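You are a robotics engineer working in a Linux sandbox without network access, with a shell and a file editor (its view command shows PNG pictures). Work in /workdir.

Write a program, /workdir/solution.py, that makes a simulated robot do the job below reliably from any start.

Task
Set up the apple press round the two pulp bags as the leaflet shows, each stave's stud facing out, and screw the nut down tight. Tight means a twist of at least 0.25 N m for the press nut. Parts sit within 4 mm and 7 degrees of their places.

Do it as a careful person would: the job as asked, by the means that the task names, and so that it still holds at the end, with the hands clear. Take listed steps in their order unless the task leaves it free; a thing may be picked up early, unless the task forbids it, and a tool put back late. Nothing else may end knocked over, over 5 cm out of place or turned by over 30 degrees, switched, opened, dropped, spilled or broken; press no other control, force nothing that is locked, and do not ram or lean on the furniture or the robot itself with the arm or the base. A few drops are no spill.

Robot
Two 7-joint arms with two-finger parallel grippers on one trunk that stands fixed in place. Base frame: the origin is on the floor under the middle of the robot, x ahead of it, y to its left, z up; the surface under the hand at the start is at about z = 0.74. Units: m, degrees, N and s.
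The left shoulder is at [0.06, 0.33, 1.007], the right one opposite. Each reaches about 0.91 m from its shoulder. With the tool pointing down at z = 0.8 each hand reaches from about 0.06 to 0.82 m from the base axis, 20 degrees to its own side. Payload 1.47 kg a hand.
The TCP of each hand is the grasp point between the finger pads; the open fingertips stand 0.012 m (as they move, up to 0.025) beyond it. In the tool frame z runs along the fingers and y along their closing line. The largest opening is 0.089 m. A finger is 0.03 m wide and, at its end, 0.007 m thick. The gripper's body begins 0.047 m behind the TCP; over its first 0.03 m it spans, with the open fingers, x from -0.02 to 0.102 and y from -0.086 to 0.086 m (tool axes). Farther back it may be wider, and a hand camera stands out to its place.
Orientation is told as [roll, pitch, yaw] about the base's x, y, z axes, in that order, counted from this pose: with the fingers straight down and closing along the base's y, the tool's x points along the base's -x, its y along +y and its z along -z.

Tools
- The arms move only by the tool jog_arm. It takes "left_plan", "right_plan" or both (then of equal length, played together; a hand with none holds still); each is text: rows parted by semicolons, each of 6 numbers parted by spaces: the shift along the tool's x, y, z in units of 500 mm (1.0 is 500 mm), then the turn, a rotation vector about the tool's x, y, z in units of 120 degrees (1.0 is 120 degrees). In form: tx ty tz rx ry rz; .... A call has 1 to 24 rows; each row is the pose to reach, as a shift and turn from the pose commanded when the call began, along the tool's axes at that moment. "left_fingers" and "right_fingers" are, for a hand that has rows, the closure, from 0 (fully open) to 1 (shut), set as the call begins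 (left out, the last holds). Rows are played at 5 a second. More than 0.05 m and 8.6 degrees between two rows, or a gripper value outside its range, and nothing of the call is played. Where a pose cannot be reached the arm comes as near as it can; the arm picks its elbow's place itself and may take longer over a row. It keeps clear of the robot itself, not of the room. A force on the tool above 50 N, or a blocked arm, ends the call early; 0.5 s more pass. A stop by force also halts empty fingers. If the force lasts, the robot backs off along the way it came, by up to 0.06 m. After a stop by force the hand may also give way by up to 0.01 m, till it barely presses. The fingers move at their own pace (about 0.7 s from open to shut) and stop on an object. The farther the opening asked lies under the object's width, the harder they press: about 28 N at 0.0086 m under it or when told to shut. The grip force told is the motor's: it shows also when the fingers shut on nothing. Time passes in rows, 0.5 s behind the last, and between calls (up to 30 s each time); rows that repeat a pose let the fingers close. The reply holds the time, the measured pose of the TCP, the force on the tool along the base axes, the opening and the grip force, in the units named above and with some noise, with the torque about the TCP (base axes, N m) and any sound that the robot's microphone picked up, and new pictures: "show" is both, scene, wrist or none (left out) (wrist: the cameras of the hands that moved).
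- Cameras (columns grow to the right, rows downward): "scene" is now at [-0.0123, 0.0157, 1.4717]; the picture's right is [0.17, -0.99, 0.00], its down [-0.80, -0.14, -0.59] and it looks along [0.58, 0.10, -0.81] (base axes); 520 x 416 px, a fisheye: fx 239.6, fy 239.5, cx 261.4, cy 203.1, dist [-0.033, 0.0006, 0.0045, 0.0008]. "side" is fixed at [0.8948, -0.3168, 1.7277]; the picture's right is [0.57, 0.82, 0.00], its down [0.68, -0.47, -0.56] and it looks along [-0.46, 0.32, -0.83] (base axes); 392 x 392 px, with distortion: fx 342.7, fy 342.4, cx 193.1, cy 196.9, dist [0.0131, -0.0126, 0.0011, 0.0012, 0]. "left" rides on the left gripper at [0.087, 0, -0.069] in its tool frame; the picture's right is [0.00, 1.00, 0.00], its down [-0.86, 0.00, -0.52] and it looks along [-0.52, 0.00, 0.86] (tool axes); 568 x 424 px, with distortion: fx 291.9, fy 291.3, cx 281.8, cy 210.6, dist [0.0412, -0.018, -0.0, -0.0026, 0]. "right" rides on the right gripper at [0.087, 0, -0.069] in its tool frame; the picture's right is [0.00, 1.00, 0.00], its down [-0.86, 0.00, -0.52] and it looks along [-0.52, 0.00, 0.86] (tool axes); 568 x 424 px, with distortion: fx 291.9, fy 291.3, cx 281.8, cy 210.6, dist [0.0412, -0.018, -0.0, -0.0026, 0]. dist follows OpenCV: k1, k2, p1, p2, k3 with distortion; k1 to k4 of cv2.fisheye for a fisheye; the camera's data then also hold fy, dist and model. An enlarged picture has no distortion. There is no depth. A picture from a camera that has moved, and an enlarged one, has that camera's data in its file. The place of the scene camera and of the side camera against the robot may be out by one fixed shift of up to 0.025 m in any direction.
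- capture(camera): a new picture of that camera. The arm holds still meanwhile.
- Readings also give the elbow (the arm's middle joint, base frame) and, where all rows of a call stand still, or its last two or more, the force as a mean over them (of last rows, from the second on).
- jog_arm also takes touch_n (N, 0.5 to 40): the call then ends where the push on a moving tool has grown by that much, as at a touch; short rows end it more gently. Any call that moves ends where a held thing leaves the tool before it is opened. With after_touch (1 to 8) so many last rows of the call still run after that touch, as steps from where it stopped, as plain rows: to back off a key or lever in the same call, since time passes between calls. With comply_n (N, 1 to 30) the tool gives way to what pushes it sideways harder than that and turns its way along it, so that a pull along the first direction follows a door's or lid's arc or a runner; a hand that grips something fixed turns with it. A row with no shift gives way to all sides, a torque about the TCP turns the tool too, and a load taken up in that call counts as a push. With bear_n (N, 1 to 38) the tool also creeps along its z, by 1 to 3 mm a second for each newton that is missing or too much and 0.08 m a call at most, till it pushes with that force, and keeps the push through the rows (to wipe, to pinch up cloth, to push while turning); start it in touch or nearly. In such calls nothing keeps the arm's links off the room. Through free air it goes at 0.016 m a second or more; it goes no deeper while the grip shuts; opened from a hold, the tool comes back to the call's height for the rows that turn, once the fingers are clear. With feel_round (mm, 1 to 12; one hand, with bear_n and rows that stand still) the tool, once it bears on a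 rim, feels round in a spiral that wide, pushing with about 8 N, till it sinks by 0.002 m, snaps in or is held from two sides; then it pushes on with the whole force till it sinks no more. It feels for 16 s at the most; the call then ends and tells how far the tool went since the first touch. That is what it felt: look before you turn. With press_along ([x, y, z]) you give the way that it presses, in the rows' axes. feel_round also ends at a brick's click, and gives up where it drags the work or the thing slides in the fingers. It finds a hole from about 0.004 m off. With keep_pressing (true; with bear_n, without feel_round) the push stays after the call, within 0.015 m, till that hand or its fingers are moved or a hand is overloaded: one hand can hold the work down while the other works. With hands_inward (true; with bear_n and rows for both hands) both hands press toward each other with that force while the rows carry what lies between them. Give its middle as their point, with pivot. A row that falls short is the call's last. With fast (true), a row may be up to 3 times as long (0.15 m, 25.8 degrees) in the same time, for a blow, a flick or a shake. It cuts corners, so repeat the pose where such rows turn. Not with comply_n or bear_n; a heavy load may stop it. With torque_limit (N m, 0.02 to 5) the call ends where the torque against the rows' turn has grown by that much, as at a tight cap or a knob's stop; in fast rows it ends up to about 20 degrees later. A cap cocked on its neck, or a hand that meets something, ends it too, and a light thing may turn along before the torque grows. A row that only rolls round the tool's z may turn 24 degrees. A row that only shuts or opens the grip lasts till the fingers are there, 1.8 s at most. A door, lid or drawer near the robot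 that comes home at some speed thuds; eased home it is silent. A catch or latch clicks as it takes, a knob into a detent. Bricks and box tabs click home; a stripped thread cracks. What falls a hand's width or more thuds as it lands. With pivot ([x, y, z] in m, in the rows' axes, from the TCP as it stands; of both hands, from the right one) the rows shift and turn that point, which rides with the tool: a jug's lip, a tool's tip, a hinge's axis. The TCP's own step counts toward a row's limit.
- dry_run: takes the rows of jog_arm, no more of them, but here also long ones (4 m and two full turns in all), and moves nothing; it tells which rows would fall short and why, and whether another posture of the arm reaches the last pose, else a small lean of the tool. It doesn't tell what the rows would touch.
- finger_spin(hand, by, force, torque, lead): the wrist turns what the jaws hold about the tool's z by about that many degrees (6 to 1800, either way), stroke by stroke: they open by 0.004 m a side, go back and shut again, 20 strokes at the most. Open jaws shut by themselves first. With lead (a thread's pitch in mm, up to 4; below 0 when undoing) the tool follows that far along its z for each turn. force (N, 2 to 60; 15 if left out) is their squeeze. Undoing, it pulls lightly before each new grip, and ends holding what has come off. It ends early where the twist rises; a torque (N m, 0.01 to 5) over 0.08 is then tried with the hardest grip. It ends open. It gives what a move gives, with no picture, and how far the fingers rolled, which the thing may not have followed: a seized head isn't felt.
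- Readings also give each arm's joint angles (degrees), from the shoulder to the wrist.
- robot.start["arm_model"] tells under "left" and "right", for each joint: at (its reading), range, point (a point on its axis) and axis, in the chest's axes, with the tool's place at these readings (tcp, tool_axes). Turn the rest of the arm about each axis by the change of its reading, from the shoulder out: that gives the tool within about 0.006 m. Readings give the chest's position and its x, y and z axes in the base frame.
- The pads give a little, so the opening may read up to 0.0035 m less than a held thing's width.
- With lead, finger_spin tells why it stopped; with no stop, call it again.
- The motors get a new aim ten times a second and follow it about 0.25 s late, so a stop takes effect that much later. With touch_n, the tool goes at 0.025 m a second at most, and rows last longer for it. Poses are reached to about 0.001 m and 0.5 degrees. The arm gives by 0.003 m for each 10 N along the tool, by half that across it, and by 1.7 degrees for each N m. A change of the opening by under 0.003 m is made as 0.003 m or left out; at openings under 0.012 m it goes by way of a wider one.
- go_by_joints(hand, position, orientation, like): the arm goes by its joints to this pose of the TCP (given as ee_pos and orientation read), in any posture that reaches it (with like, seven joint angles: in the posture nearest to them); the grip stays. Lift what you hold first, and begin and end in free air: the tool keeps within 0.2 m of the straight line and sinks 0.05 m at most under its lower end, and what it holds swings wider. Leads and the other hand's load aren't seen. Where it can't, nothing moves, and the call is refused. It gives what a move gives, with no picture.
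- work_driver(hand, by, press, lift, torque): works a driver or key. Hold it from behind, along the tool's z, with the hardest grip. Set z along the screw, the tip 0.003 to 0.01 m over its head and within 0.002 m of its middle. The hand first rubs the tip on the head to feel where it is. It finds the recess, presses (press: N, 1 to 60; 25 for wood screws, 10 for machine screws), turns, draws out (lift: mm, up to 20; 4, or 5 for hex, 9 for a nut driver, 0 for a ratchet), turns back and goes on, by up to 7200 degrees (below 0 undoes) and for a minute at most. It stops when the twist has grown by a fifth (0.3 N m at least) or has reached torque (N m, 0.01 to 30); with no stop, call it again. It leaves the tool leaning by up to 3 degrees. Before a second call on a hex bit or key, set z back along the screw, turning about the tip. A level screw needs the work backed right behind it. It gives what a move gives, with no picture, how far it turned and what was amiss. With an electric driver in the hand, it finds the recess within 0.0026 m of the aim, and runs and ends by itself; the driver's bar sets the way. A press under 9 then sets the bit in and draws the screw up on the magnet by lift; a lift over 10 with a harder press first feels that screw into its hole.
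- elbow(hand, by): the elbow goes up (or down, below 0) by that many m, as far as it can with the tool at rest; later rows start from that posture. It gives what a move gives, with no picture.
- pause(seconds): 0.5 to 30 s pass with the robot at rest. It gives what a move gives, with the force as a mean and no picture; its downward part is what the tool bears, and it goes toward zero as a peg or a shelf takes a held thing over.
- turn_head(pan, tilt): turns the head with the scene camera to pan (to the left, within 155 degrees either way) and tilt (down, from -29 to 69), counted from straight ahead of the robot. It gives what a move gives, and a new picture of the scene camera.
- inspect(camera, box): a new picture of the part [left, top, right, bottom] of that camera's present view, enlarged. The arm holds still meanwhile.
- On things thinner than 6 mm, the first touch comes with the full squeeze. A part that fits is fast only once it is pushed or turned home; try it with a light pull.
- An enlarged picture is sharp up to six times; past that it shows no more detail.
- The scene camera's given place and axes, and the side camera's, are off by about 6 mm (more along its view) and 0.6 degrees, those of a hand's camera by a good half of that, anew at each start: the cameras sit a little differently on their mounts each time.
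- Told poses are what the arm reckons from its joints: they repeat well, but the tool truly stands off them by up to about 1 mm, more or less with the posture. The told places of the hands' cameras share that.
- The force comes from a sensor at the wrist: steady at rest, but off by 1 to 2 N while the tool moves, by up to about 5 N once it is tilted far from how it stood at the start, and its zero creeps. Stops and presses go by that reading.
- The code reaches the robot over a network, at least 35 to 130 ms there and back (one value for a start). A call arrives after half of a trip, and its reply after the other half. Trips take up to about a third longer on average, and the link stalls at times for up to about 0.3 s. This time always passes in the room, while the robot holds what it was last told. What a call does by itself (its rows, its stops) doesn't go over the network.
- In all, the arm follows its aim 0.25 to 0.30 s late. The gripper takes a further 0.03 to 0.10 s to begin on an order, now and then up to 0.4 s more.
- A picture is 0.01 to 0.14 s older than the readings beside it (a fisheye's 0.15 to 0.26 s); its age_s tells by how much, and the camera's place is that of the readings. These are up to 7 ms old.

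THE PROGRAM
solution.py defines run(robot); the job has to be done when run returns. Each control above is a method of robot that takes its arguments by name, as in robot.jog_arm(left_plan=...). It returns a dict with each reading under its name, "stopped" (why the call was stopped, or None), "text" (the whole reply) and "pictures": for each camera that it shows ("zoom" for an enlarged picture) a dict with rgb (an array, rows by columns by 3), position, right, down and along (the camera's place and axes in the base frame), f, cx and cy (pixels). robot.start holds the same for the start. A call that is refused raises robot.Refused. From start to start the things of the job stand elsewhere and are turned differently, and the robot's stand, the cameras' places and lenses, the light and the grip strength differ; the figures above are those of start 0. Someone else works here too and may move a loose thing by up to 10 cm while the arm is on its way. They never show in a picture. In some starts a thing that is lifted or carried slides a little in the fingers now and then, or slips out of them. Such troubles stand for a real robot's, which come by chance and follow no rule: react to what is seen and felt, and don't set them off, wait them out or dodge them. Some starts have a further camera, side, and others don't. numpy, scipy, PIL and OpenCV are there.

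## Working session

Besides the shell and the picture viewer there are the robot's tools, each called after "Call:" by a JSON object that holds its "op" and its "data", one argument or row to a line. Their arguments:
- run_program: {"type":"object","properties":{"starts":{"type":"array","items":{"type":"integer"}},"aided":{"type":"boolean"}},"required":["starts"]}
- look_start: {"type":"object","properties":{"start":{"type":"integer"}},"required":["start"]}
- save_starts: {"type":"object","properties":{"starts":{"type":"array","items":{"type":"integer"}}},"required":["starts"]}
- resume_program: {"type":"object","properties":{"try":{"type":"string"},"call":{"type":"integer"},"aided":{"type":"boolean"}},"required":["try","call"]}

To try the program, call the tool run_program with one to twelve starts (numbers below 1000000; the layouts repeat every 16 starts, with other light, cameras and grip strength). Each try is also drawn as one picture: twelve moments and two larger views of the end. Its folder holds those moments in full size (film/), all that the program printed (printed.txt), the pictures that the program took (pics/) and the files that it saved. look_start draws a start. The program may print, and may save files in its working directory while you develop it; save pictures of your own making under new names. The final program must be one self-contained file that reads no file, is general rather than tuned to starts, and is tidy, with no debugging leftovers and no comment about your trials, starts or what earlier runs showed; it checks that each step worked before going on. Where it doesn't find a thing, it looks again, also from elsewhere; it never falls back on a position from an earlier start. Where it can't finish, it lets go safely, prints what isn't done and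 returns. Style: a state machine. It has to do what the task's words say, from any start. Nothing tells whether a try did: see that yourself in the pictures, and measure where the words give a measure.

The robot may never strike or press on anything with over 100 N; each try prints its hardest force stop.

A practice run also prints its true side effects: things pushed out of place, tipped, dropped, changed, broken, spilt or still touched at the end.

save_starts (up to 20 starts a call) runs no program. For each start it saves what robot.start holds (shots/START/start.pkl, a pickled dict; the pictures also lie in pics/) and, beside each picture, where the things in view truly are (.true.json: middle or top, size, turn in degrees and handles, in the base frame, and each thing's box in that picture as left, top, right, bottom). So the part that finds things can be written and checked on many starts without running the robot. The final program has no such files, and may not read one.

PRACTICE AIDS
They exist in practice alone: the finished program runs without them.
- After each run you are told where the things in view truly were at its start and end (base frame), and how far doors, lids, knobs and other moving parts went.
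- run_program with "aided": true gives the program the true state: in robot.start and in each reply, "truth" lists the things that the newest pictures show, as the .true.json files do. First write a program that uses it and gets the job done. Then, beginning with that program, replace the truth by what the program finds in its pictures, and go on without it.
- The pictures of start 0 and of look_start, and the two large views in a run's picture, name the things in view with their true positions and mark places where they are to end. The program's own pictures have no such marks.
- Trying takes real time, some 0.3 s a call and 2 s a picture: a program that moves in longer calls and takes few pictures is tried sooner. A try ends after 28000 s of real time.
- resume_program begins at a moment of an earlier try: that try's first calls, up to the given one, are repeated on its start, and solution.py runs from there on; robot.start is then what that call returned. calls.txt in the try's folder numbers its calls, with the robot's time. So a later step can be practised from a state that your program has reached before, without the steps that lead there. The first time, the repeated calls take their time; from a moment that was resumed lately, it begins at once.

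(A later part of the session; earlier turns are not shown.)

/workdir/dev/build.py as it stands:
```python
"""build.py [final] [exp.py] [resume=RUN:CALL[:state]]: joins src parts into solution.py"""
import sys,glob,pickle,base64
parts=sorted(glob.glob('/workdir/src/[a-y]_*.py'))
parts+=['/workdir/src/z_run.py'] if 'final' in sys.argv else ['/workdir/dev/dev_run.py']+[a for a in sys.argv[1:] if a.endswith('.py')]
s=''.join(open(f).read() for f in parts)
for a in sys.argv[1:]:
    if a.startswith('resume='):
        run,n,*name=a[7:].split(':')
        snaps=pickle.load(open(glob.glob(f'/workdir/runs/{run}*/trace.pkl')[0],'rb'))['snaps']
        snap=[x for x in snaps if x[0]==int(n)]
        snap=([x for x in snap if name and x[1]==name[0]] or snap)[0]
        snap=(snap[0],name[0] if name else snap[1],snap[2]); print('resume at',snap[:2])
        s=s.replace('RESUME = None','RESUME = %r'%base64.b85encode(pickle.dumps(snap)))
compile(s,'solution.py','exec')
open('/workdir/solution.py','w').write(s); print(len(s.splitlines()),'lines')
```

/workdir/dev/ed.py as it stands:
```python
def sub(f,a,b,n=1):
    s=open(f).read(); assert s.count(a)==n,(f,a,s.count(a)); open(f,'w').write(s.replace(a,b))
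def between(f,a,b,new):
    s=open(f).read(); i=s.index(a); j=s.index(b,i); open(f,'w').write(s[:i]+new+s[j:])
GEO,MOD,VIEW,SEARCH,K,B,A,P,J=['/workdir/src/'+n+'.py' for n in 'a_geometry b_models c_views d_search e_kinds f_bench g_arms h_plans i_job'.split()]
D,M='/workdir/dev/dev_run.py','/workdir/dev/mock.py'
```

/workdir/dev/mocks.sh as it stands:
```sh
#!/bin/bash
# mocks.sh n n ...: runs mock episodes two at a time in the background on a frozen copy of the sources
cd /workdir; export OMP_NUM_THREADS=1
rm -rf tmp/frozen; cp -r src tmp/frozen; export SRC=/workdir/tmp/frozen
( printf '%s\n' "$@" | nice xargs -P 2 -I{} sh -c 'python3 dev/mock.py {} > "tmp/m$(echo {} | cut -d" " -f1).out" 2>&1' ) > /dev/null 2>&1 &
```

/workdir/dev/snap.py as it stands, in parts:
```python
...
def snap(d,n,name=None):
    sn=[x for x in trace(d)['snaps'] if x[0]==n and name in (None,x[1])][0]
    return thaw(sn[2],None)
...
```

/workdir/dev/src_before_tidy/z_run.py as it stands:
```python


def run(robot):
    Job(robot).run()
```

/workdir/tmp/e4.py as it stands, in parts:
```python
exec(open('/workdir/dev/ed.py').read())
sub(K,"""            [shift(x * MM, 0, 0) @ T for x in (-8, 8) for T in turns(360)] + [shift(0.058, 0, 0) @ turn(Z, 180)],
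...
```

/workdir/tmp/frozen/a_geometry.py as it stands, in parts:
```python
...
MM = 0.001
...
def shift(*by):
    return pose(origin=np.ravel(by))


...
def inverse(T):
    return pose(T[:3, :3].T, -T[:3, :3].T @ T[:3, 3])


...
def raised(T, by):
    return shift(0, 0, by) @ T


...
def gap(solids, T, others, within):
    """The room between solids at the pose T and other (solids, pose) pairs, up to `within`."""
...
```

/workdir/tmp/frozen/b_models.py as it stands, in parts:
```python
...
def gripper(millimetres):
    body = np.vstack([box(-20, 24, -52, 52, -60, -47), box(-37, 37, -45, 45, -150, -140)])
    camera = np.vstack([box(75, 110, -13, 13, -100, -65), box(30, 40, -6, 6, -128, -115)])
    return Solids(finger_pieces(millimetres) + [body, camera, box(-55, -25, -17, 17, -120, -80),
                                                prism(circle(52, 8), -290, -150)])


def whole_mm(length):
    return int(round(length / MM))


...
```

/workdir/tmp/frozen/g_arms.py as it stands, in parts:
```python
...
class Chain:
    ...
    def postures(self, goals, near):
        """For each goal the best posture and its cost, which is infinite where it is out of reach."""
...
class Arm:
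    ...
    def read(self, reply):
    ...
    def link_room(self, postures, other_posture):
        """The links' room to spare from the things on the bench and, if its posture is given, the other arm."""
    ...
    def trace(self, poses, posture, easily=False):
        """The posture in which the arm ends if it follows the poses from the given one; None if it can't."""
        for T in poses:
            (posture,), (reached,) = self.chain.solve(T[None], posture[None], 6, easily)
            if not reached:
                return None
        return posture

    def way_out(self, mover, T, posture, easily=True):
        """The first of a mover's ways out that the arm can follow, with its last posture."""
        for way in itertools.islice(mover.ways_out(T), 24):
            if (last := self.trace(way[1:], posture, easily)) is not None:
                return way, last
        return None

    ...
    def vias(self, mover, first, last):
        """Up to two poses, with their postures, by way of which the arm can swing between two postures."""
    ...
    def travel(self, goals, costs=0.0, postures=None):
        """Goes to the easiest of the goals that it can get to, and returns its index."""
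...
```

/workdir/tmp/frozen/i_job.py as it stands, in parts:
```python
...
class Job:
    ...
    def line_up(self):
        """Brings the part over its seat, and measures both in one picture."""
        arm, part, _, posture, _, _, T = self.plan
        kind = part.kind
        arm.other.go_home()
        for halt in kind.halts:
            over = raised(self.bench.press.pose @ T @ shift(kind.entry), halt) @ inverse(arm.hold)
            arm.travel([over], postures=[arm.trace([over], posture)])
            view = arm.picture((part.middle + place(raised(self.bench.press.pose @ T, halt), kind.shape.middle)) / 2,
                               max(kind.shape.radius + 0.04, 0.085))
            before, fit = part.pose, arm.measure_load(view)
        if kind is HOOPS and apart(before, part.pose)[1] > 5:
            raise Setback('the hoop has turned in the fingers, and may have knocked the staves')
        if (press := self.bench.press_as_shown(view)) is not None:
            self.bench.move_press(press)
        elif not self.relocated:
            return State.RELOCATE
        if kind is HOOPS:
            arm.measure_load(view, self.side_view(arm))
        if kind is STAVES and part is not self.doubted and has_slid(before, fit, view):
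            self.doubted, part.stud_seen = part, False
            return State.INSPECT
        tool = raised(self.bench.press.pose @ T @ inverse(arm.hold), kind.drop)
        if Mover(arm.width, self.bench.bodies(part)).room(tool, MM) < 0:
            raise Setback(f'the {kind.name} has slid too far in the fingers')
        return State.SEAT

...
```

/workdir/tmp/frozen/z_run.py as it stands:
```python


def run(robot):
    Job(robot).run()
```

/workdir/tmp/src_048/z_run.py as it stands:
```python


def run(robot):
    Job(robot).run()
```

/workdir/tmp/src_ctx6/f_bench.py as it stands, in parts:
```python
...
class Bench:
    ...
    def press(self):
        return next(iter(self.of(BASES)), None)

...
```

```bash
cd /workdir; cat > tmp/t20.py <<'E'
exec(open('/workdir/dev/snap.py').read())
import builtins
for n in (140,178,241):
    job=snap('tmp/mock/28',n,'line_up')
    arm, part, _, posture, _, _, T = job.plan
    o=arm.other
    print(n,arm.side,'other home',o.is_home, (o.tool[:3,3]*1000).round())
    if not o.is_home:
        ps,c=o.chain.postures([o.home],o.joints); o.tool=o.home; o.joints=ps[0]
    over=job.bench.press.pose @ T @ shift(part.kind.entry) @ inverse(arm.hold)
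    p=arm.trace([over],posture); print('joints',np.degrees(arm.joints).round(),'goal',np.degrees(p).round())
    mover=arm.mover(); print('room',mover.room(over,MM),arm.link_room(p[None],o.joints))
    leave,arrive=(arm.way_out(mover,*end,easily=False) for end in ((arm.tool,arm.joints),(over,p)))
    print(leave and len(leave[0]),arrive and len(arrive[0]))
    for room in (0.215,0.0):
        SHOULDER_ROOM=room
        v=arm.vias(mover,leave[1],arrive[1]); print(room,v if not v else [(x[0][:3,3]*1000).round() for x in v])
    SHOULDER_ROOM=.215
E
python3 tmp/t20.py; diff tmp/src_048/g_arms.py src/g_arms.py; ls -la tmp/m*.out | head -30; tail -qn1 tmp/m[0-9]*.out
```

```text
140 right other home False [455. 173. 981.]
joints [ 54.   0.   6. 125. -25.  25.  -6.] goal [36. 43.  4. 61. 10. 92. 38.]
room 0.0004848280601006602 0.0
1 3
0.215 []
0.0 []
178 left other home False [ 422. -254.  979.]
joints [ 45.   8.   6. 110.  34.  46.  56.] goal [24. 23.  2. 94.  8. 83. 24.]
room 0.0005141176335062489 0.0
1 2
0.215 [array([ 390.,   83., 1026.])]
0.0 [array([ 390.,   83., 1026.])]
241 right other home True [ 320.  510. 1067.]
joints [  8.   1.   1. 109.  14.  98. -27.] goal [  45.   16.    4.  109.  -25.   43. -115.]
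room 0.0005070310178858853 0.0
1 2
0.215 [array([ 392.,  -20., 1064.])]
0.0 [array([ 392.,  -20., 1064.])]
14c14
< EASY_REACH, FULL_REACH = 0.63, 0.645
---
> EASY_REACH, FULL_REACH, SHOULDER_ROOM = 0.63, 0.645, 0.215
36a37
>         self.shoulders = self.points[1] * [[1, 1, 1], [1, -1, 1]]
62c63
<         """Postures near q for the goals, and whether they reach them; easily means with the wrist near and high."""
---
>         """Postures near q for the goals, and whether they reach them; easily means with the wrist well placed."""
76c77,78
<         within = (span < EASY_REACH) & (points[:, 5, 2] > tools[:, 2, 3]) if easily else span < FULL_REACH
---
>         is_off = (np.linalg.norm(points[:, 6:] - self.shoulders, axis=2) > SHOULDER_ROOM).all(1)
>         within = (span < EASY_REACH) & (points[:, 5, 2] > tools[:, 2, 3]) & is_off if easily else span < FULL_REACH
202c204
<                 self.bench.parts.remove(lost)
---
>                 self.bench.drop(lost)
-rw-r--r-- 1 agent agent  643 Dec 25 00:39 tmp/m1.out
-rw-r--r-- 1 agent agent 1050 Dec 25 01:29 tmp/m17.out
-rw-r--r-- 1 agent agent  928 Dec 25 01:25 tmp/m18.out
-rw-r--r-- 1 agent agent  413 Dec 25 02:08 tmp/m19.out
-rw-r--r-- 1 agent agent  643 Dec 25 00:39 tmp/m2.out
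-rw-r--r-- 1 agent agent  156 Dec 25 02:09 tmp/m20.out
-rw-r--r-- 1 agent agent  156 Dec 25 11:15 tmp/m21.out
-rw-r--r-- 1 agent agent  259 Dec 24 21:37 tmp/m22.out
-rw-r--r-- 1 agent agent  156 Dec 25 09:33 tmp/m23.out
-rw-r--r-- 1 agent agent  310 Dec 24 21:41 tmp/m24.out
-rw-r--r-- 1 agent agent  156 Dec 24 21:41 tmp/m25.out
-rw-r--r-- 1 agent agent  214 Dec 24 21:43 tmp/m26.out
-rw-r--r-- 1 agent agent  479 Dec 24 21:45 tmp/m27.out
-rw-r--r-- 1 agent agent  847 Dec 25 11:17 tmp/m28.out
-rw-r--r-- 1 agent agent  201 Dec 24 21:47 tmp/m29.out
-rw-r--r-- 1 agent agent  193 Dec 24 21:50 tmp/m30.out
-rw-r--r-- 1 agent agent  764 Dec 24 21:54 tmp/m31.out
KeyError: 1
MOCK 17 t 1322 cpu 412 hits 0 bad [] states {'survey': 18, 'drag': 2, 'set_down': 0, 'hand_over': 15, 'recover': 18}
MOCK 18 t 1316 cpu 192 hits 0 bad [] states {'survey': 16, 'drag': 1, 'set_down': 1, 'hand_over': 13, 'recover': 16}
MOCK 19 t 968 cpu 176 hits 0 bad [] states {'survey': 1, 'drag': 0, 'set_down': 1, 'hand_over': 15, 'recover': 5}
KeyError: 2
MOCK 20 t 878 cpu 197 hits 0 bad [] states {'survey': 2, 'drag': 0, 'set_down': 2, 'hand_over': 10, 'recover': 0}
MOCK 21 t 902 cpu 190 hits 0 bad [] states {'survey': 0, 'drag': 0, 'set_down': 0, 'hand_over': 11, 'recover': 0}
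MOCK 22 t 817 cpu 210 hits 0 bad [] states {'survey': 3, 'drag': 0, 'set_down': 1, 'hand_over': 12, 'recover': 2}
MOCK 23 t 976 cpu 233 hits 0 bad [] states {'survey': 1, 'drag': 1, 'set_down': 0, 'hand_over': 11, 'recover': 0}
MOCK 24 t 902 cpu 210 hits 0 bad [] states {'survey': 5, 'drag': 1, 'set_down': 3, 'hand_over': 12, 'recover': 3}
MOCK 25 t 771 cpu 203 hits 0 bad [] states {'survey': 1, 'drag': 0, 'set_down': 1, 'hand_over': 12, 'recover': 0}
MOCK 26 t 774 cpu 146 hits 0 bad [] states {'survey': 2, 'drag': 1, 'set_down': 0, 'hand_over': 10, 'recover': 1}
MOCK 27 t 839 cpu 191 hits 0 bad [] states {'survey': 2, 'drag': 0, 'set_down': 0, 'hand_over': 14, 'recover': 6}
MOCK 28 t 1075 cpu 338 hits 0 bad [] states {'survey': 3, 'drag': 0, 'set_down': 3, 'hand_over': 16, 'recover': 17}
MOCK 29 t 773 cpu 169 hits 0 bad [] states {'survey': 2, 'drag': 0, 'set_down': 1, 'hand_over': 10, 'recover': 1}
MOCK 30 t 794 cpu 186 hits 0 bad [] states {'survey': 2, 'drag': 0, 'set_down': 1, 'hand_over': 10, 'recover': 1}
MOCK 31 t 912 cpu 370 hits 0 bad [] states {'survey': 3, 'drag': 0, 'set_down': 3, 'hand_over': 20, 'recover': 11}
```

```bash
cd /workdir; cat src/b_models.py; diff tmp/src_048/b_models.py src/b_models.py; cat > tmp/t21.py <<'E'
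exec(open('/workdir/dev/snap.py').read())
for n in (140,241):
    job=snap('tmp/mock/28',n,'line_up')
    arm, part, _, posture, _, _, T = job.plan
    U=job.bench.press.pose @ T @ shift(part.kind.entry); over=U @ inverse(arm.hold)
    for p in job.bench.parts:
        if p is part: continue
        g1=gap(part.shape,U,[p.body],.01); g2=gap(gripper(whole_mm(arm.opening)),over,[p.body],.01)
        if min(g1,g2)<.01: print(n,p.kind.name,(p.middle*1000).round(),g1,g2)
E
python3 tmp/t21.py
```

```text
def turned(points, degrees):
    """Points turned about the z axis."""
    n = points.shape[1]
    return points @ turn(Z, degrees)[:n, :n].T


def segment(flat, depth, half_chord, corners=11):
    """Outline of the piece of a disc that lies beyond x = flat."""
    radius = (half_chord ** 2 + depth ** 2) / (2 * depth)
    a = np.linspace(-1, 1, corners) * np.arcsin(half_chord / radius)
    return radius * np.column_stack([np.cos(a), np.sin(a)]) + [flat + depth - radius, 0]


def rounded(x, y, radius):
    """Outline of a rectangle with round corners."""
    quarter = circle(radius, 12)[:4] + [x - radius, y - radius]
    return np.vstack([quarter, quarter[::-1] * [-1, 1], -quarter, quarter[::-1] * [1, -1]])


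def joined(*lists):
    return [item for items in lists for item in items]


def plain(*pieces, also=(), step=4.0):
    """A shape that shows all the edges of its pieces."""
    return Shape(pieces, joined(*map(hull_edges, pieces), also), step)


# The press stands on the table with its spout towards -x. The other parts have z up as they are
# to sit on it, and the spindle as their z axis; a stave has its stud towards x and z.
SOCKET_ANGLES = 18 + 36 * np.arange(10)
SOCKET_RADIUS, PRESS_FLOOR = 62 * MM, 36 * MM
STAVE_HALF, STUD = 56 * MM, np.array([8, 0, 26]) * MM


def press_shape():
    corner = 1 / np.cos(np.radians(18))
    edges = joined(
        *[rim_edges(turned(rectangle(56.7, 67.4, -15.3, 15.3), a), 52, hole=True) for a in SOCKET_ANGLES],
        rim_edges(circle(71.2 * corner, 10), 52), rim_edges(circle(53.3 * corner, 10), 52, hole=True),
        rim_edges(circle(102.3, 48), 54), rim_edges(circle(98.1, 48), 54, hole=True),
        list(rim_edges(rectangle(-48, 48, -6, 6), 44))[::2], rim_edges(circle(4.1, 12), 208))
    spindle = np.vstack([prism(circle(7, 12), 30, 203), level(circle(4.1, 12), 208)])
    feet = [prism(circle(12, 6) + spot, 0, 30) for spot in rectangle(-57, 57, -57, 57)]
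    sockets = ring(53.3 * corner, 56.7 * corner, 36, 52, 10) + ring(67.4 * corner, 71.2 * corner, 36, 52, 10)
    return Shape([spindle, prism(circle(102, 24), 29, 36), box(-127, -100, -15, 15, 30, 47), *feet, *sockets,
                  *ring(99, 102.3, 36, 54, 24)], edges)


def stave_shape():
    board = np.vstack([box(-5, 5, -15, 15, -53, 53), box(-3.5, 3.5, -13.5, 13.5, -56, 56)])
    stud = prism(circle(3.5, 8), 5, 11)[:, [2, 0, 1]] + [0, 0, 26]
    return Shape([board, stud], hull_edges(board), 3), Solids([board])


def hoop_shape():
    ears = [box(-9, 9, 73, 100.5, 2, 13), box(-9, 9, -100.5, -73, 2, 13)]
    edges = joined(rim_edges(circle(73.6, 96), 15.1), rim_edges(circle(70, 96), 15.1, hole=True),
                   [(a, b, -n, -m) for a, b, n, m in rim_edges(circle(73.6, 96), 0, hole=True)],
                   [(a, b, -n, -m) for a, b, n, m in rim_edges(circle(70.6, 96), 0)], *map(hull_edges, ears))
    return Shape(ring(70.6, 73.6, 0, 15.1, 24) + ears, edges)


def tray_shape():
    outer, inner = rounded(83, 70, 16), rounded(79, 66, 12)
    wall = [prism(np.array([inner[k - 1], outer[k - 1], outer[k], inner[k]]), 0, 13.5) for k in range(16)]
    return Shape([prism(outer, 0, 4), *wall], rim_edges(rounded(81, 68, 16), 13.5))


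def leaflet_shape():
    """A sheet that leans back on its stand."""
    sheet = np.array([(0, -211, 4), (0, 211, 4), (152, 211, 275), (152, -211, 275)])
    edges = [(a, b, unit([-271, 0, 152]), unit((a + b) / 2 - sheet.mean(0)))
             for a, b in zip(sheet, np.roll(sheet, -1, 0))]
    return Shape([np.vstack([sheet, level(rectangle(0, 190, -211, 211), 0)])], edges, 8)


PRESS, (STAVE, BOARD), HOOP, TRAY = press_shape(), stave_shape(), hoop_shape(), tray_shape()
SPOUT = plain(box(-126, -112, -12, 12, 32, 44))
BAG = plain(np.vstack([prism(segment(11, 37, 46.5), 0, 80), level(segment(11, 39, 49.5), 40)]))
PLATE = plain(prism(segment(9, 45, 53.2), 0, 12), box(19, 41, -34, 34, 12, 42), step=3)
BRIDGE = plain(box(-20, 20, -50, 50, 0, 24), also=rim_edges(circle(8, 16), 24, hole=True), step=3)
WASHER = plain(prism(circle(18, 32), 0, 10), also=rim_edges(circle(7.6, 16), 10, hole=True))
NUT = plain(prism(circle(15, 24), 0, 20.5), *(box(-4.6, 4.6, y * 13, y * 28.2, 6.2, 24.6) for y in (1, -1)),
            also=rim_edges(circle(7.4, 16), 20.5, hole=True), step=3)
RACK = plain(box(-14, 14, -125, 125, 8, 28), box(-24, 24, -125, 125, 0, 8), also=joined(
    *[rim_edges(rectangle(-5.5, 5.5, y - 19, y + 19), 28, hole=True) for y in range(-96, 97, 48)]))
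LEAFLET = leaflet_shape()


# ---------------------------------------------------------------- the gripper, in the tool frame

FULL_OPENING = 88.9 * MM


def fingertip(opening):
    """How far the fingertips stand beyond the TCP; the fingers swing on links."""
    return np.sqrt((55 * MM) ** 2 - (opening / 2 - 9 * MM) ** 2) - 30 * MM


def finger_pieces(millimetres):
    millimetres = min(millimetres, FULL_OPENING / MM)
    y, tip = millimetres / 2, fingertip(millimetres * MM) / MM
    bend = [np.interp(millimetres, (0, 17, 41, 89), at) for at in ((54, 62, 71, 87), (-39, -41, -46, -66))]
    links = np.array([(y + 14, tip - 40), bend, (50, bend[1] - 20), (12, -50), (y + 2, tip - 39)])
    one = [box(-15, 15, y, y + 6.7, tip - 39, tip), box(-9, 9, y + 6, y + 14, tip - 45, tip - 9),
           prism(links, -9, 9)[:, [2, 0, 1]]]
    return one + [piece * [1, -1, 1] for piece in one]


@functools.cache
def fingers(millimetres):
    return Solids(finger_pieces(millimetres))


@functools.cache
def gripper(millimetres):
    body = np.vstack([box(-20, 24, -52, 52, -60, -47), box(-37, 37, -45, 45, -150, -140)])
    camera = np.vstack([box(75, 110, -13, 13, -100, -65), box(30, 40, -6, 6, -128, -115)])
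    return Solids(finger_pieces(millimetres) + [body, camera, box(-55, -25, -17, 17, -120, -80),
                                                prism(circle(52, 8), -290, -150)])


def whole_mm(length):
    return int(round(length / MM))


def fingertip_shape():
    """The open fingertips' outline as the hand's own camera sees it."""
    ends = [((-15.1, 44.9, -22), (-15.1, 44.9, 7)), ((-11, 44.9, 11), (11, 44.9, 11)),
            ((15.3, 47.4, 10.2), (15.3, 51.1, 10.2)), ((15.3, 52.15, -2), (15.3, 52.15, 7.2))]
    edges = [(*np.multiply(pair, [1, side, 1]), X, Z) for pair in ends for side in (1, -1)]
    return Shape(finger_pieces(89), edges, 2.5)


FINGERTIPS = fingertip_shape()
47,48c47,49
<     return Shape([spindle, prism(circle(102, 24), 29, 36), box(-127, -100, -15, 15, 30, 47), *feet,
<                   *ring(99, 102.3, 36, 54, 24), *ring(53.3 * corner, 71.2 * corner, 36, 52, 10)], edges)
---
>     sockets = ring(53.3 * corner, 56.7 * corner, 36, 52, 10) + ring(67.4 * corner, 71.2 * corner, 36, 52, 10)
>     return Shape([spindle, prism(circle(102, 24), 29, 36), box(-127, -100, -15, 15, 30, 47), *feet, *sockets,
>                   *ring(99, 102.3, 36, 54, 24)], edges)
102a104
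>     millimetres = min(millimetres, FULL_OPENING / MM)
140 stave [497. 138. 778.] 0.000484828060100799 0.01
241 stave [497. 138. 778.] 0.000507031017885913 0.01
```

```bash
cd /workdir; cat runs/03[3478]*/printed.txt runs/04[178]*/printed.txt 2>/dev/null | grep -E "^[A-Z_]+: " | sed 's/left\|right/X/; s/[0-9]\+ mm/N mm/' | sort | uniq -c | sort -rn; ls runs | grep -c "^03[3478]\|^04[178]"; grep -l "LINE_UP: the .* no clear way" runs/*/printed.txt | tail
```

```text
     41 CHOOSE: no stave is in sight
     21 CHOOSE: no bag is in sight
     20 CHOOSE: no stave can be reached
     18 LOOK: the nut is not where it was
     16 PICK: the X hand missed the stave
     15 SEAT: the half plate stopped N mm over its seat
     13 CHOOSE: no washer can be reached
     11 HAND_OVER: the stave cannot be made out in the X hand
      8 LOOK: the X arm has no clear way
      7 PICK: the X hand missed the half plate
      7 PICK: the X arm fell short
      6 INSPECT: the stud was not on the side that was looked at
      5 PICK: the stave X the left hand
      5 LOOK: the stave has less room than it seemed
      3 SEAT: the washer stopped -N mm over its seat
      3 SEAT: the X arm fell short
      3 PICK: the stave X the right hand
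      3 LINE_UP: the stave has slid too far in the fingers
      3 CHOOSE: no washer is in sight
      2 PICK: the nut X the left hand
      2 PICK: the bag X the left hand
      2 LOOK: the stave is not where it was
      2 LOOK: the bag is not where it was
      2 HAND_OVER: the stave has slid in the fingers
      1 VERIFY: the stave does not have its stud out
      1 SEAT: the stave stopped N mm over its seat
      1 SEAT: the stave stopped -N mm over its seat
      1 SEAT: the hoop stopped N mm over its seat
      1 PICK: the washer X the left hand
      1 PICK: the nut X the right hand
      1 PICK: the hoop X the right hand
      1 PICK: the hoop X the left hand
      1 PICK: the half plate X the right hand
      1 PICK: the bridge X the right hand
      1 PICK: the X hand missed the washer
      1 PICK: the X hand missed the nut
      1 PICK: the X hand missed the hoop
      1 LINE_UP: the washer X the left hand
      1 LINE_UP: the X arm was stopped (stopped (left hand): the arm was blocked (arm near the other arm); the commanded pose is now the measured one)
      1 LINE_UP: the X arm has no clear way
      1 INSPECT: the stave X the right hand
      1 HAND_OVER: the X arm was stopped (stopped in row 5 (left hand): the arm was blocked (arm near the other arm); the commanded pose is now the measured one)
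      1 CHECK_NUT: the nut is stiff before it is down
68
runs/030_start1/printed.txt
runs/030_start2/printed.txt
runs/041_start316/printed.txt
```

```bash
cd /workdir; python3 - <<'E'
exec(open('dev/ed.py').read())
sub(J,"""            over = raised(self.bench.press.pose @ T @ shift(kind.entry), halt) @ inverse(arm.hold)
            arm.travel([over], postures=[arm.trace([over], posture)])
""","""            entry = self.bench.press.pose @ T @ shift(kind.entry) @ inverse(arm.hold)
            overs = [raised(entry, halt + more) for more in (0, 15 * MM, 30 * MM)]
            arm.travel(overs, np.arange(3), [arm.trace([over], posture) for over in overs])
""")
E
sh dev/mocks.sh 28 31; sleep 10; while pgrep -f dev/mock.py >/dev/null; do sleep 5; done; cat tmp/m28.out tmp/m31.out
```

```text
HAND_OVER: the left arm has no clear way
The press is set up and the nut is tight.
MOCK 28 t 939 cpu 235 hits 0 bad [] states {'survey': 0, 'drag': 0, 'set_down': 0, 'hand_over': 13, 'recover': 1}
PICK: the left hand missed the stave
PICK: the right hand missed the stave
PICK: the left hand missed the stave
The press is set up and the nut is tight.
MOCK 31 t 969 cpu 311 hits 0 bad [] states {'survey': 3, 'drag': 0, 'set_down': 0, 'hand_over': 10, 'recover': 3}
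```

```bash
cd /workdir; python3 dev/build.py; rm -rf tmp/src_051; cp -r src tmp/src_051
```

```text
2681 lines
```

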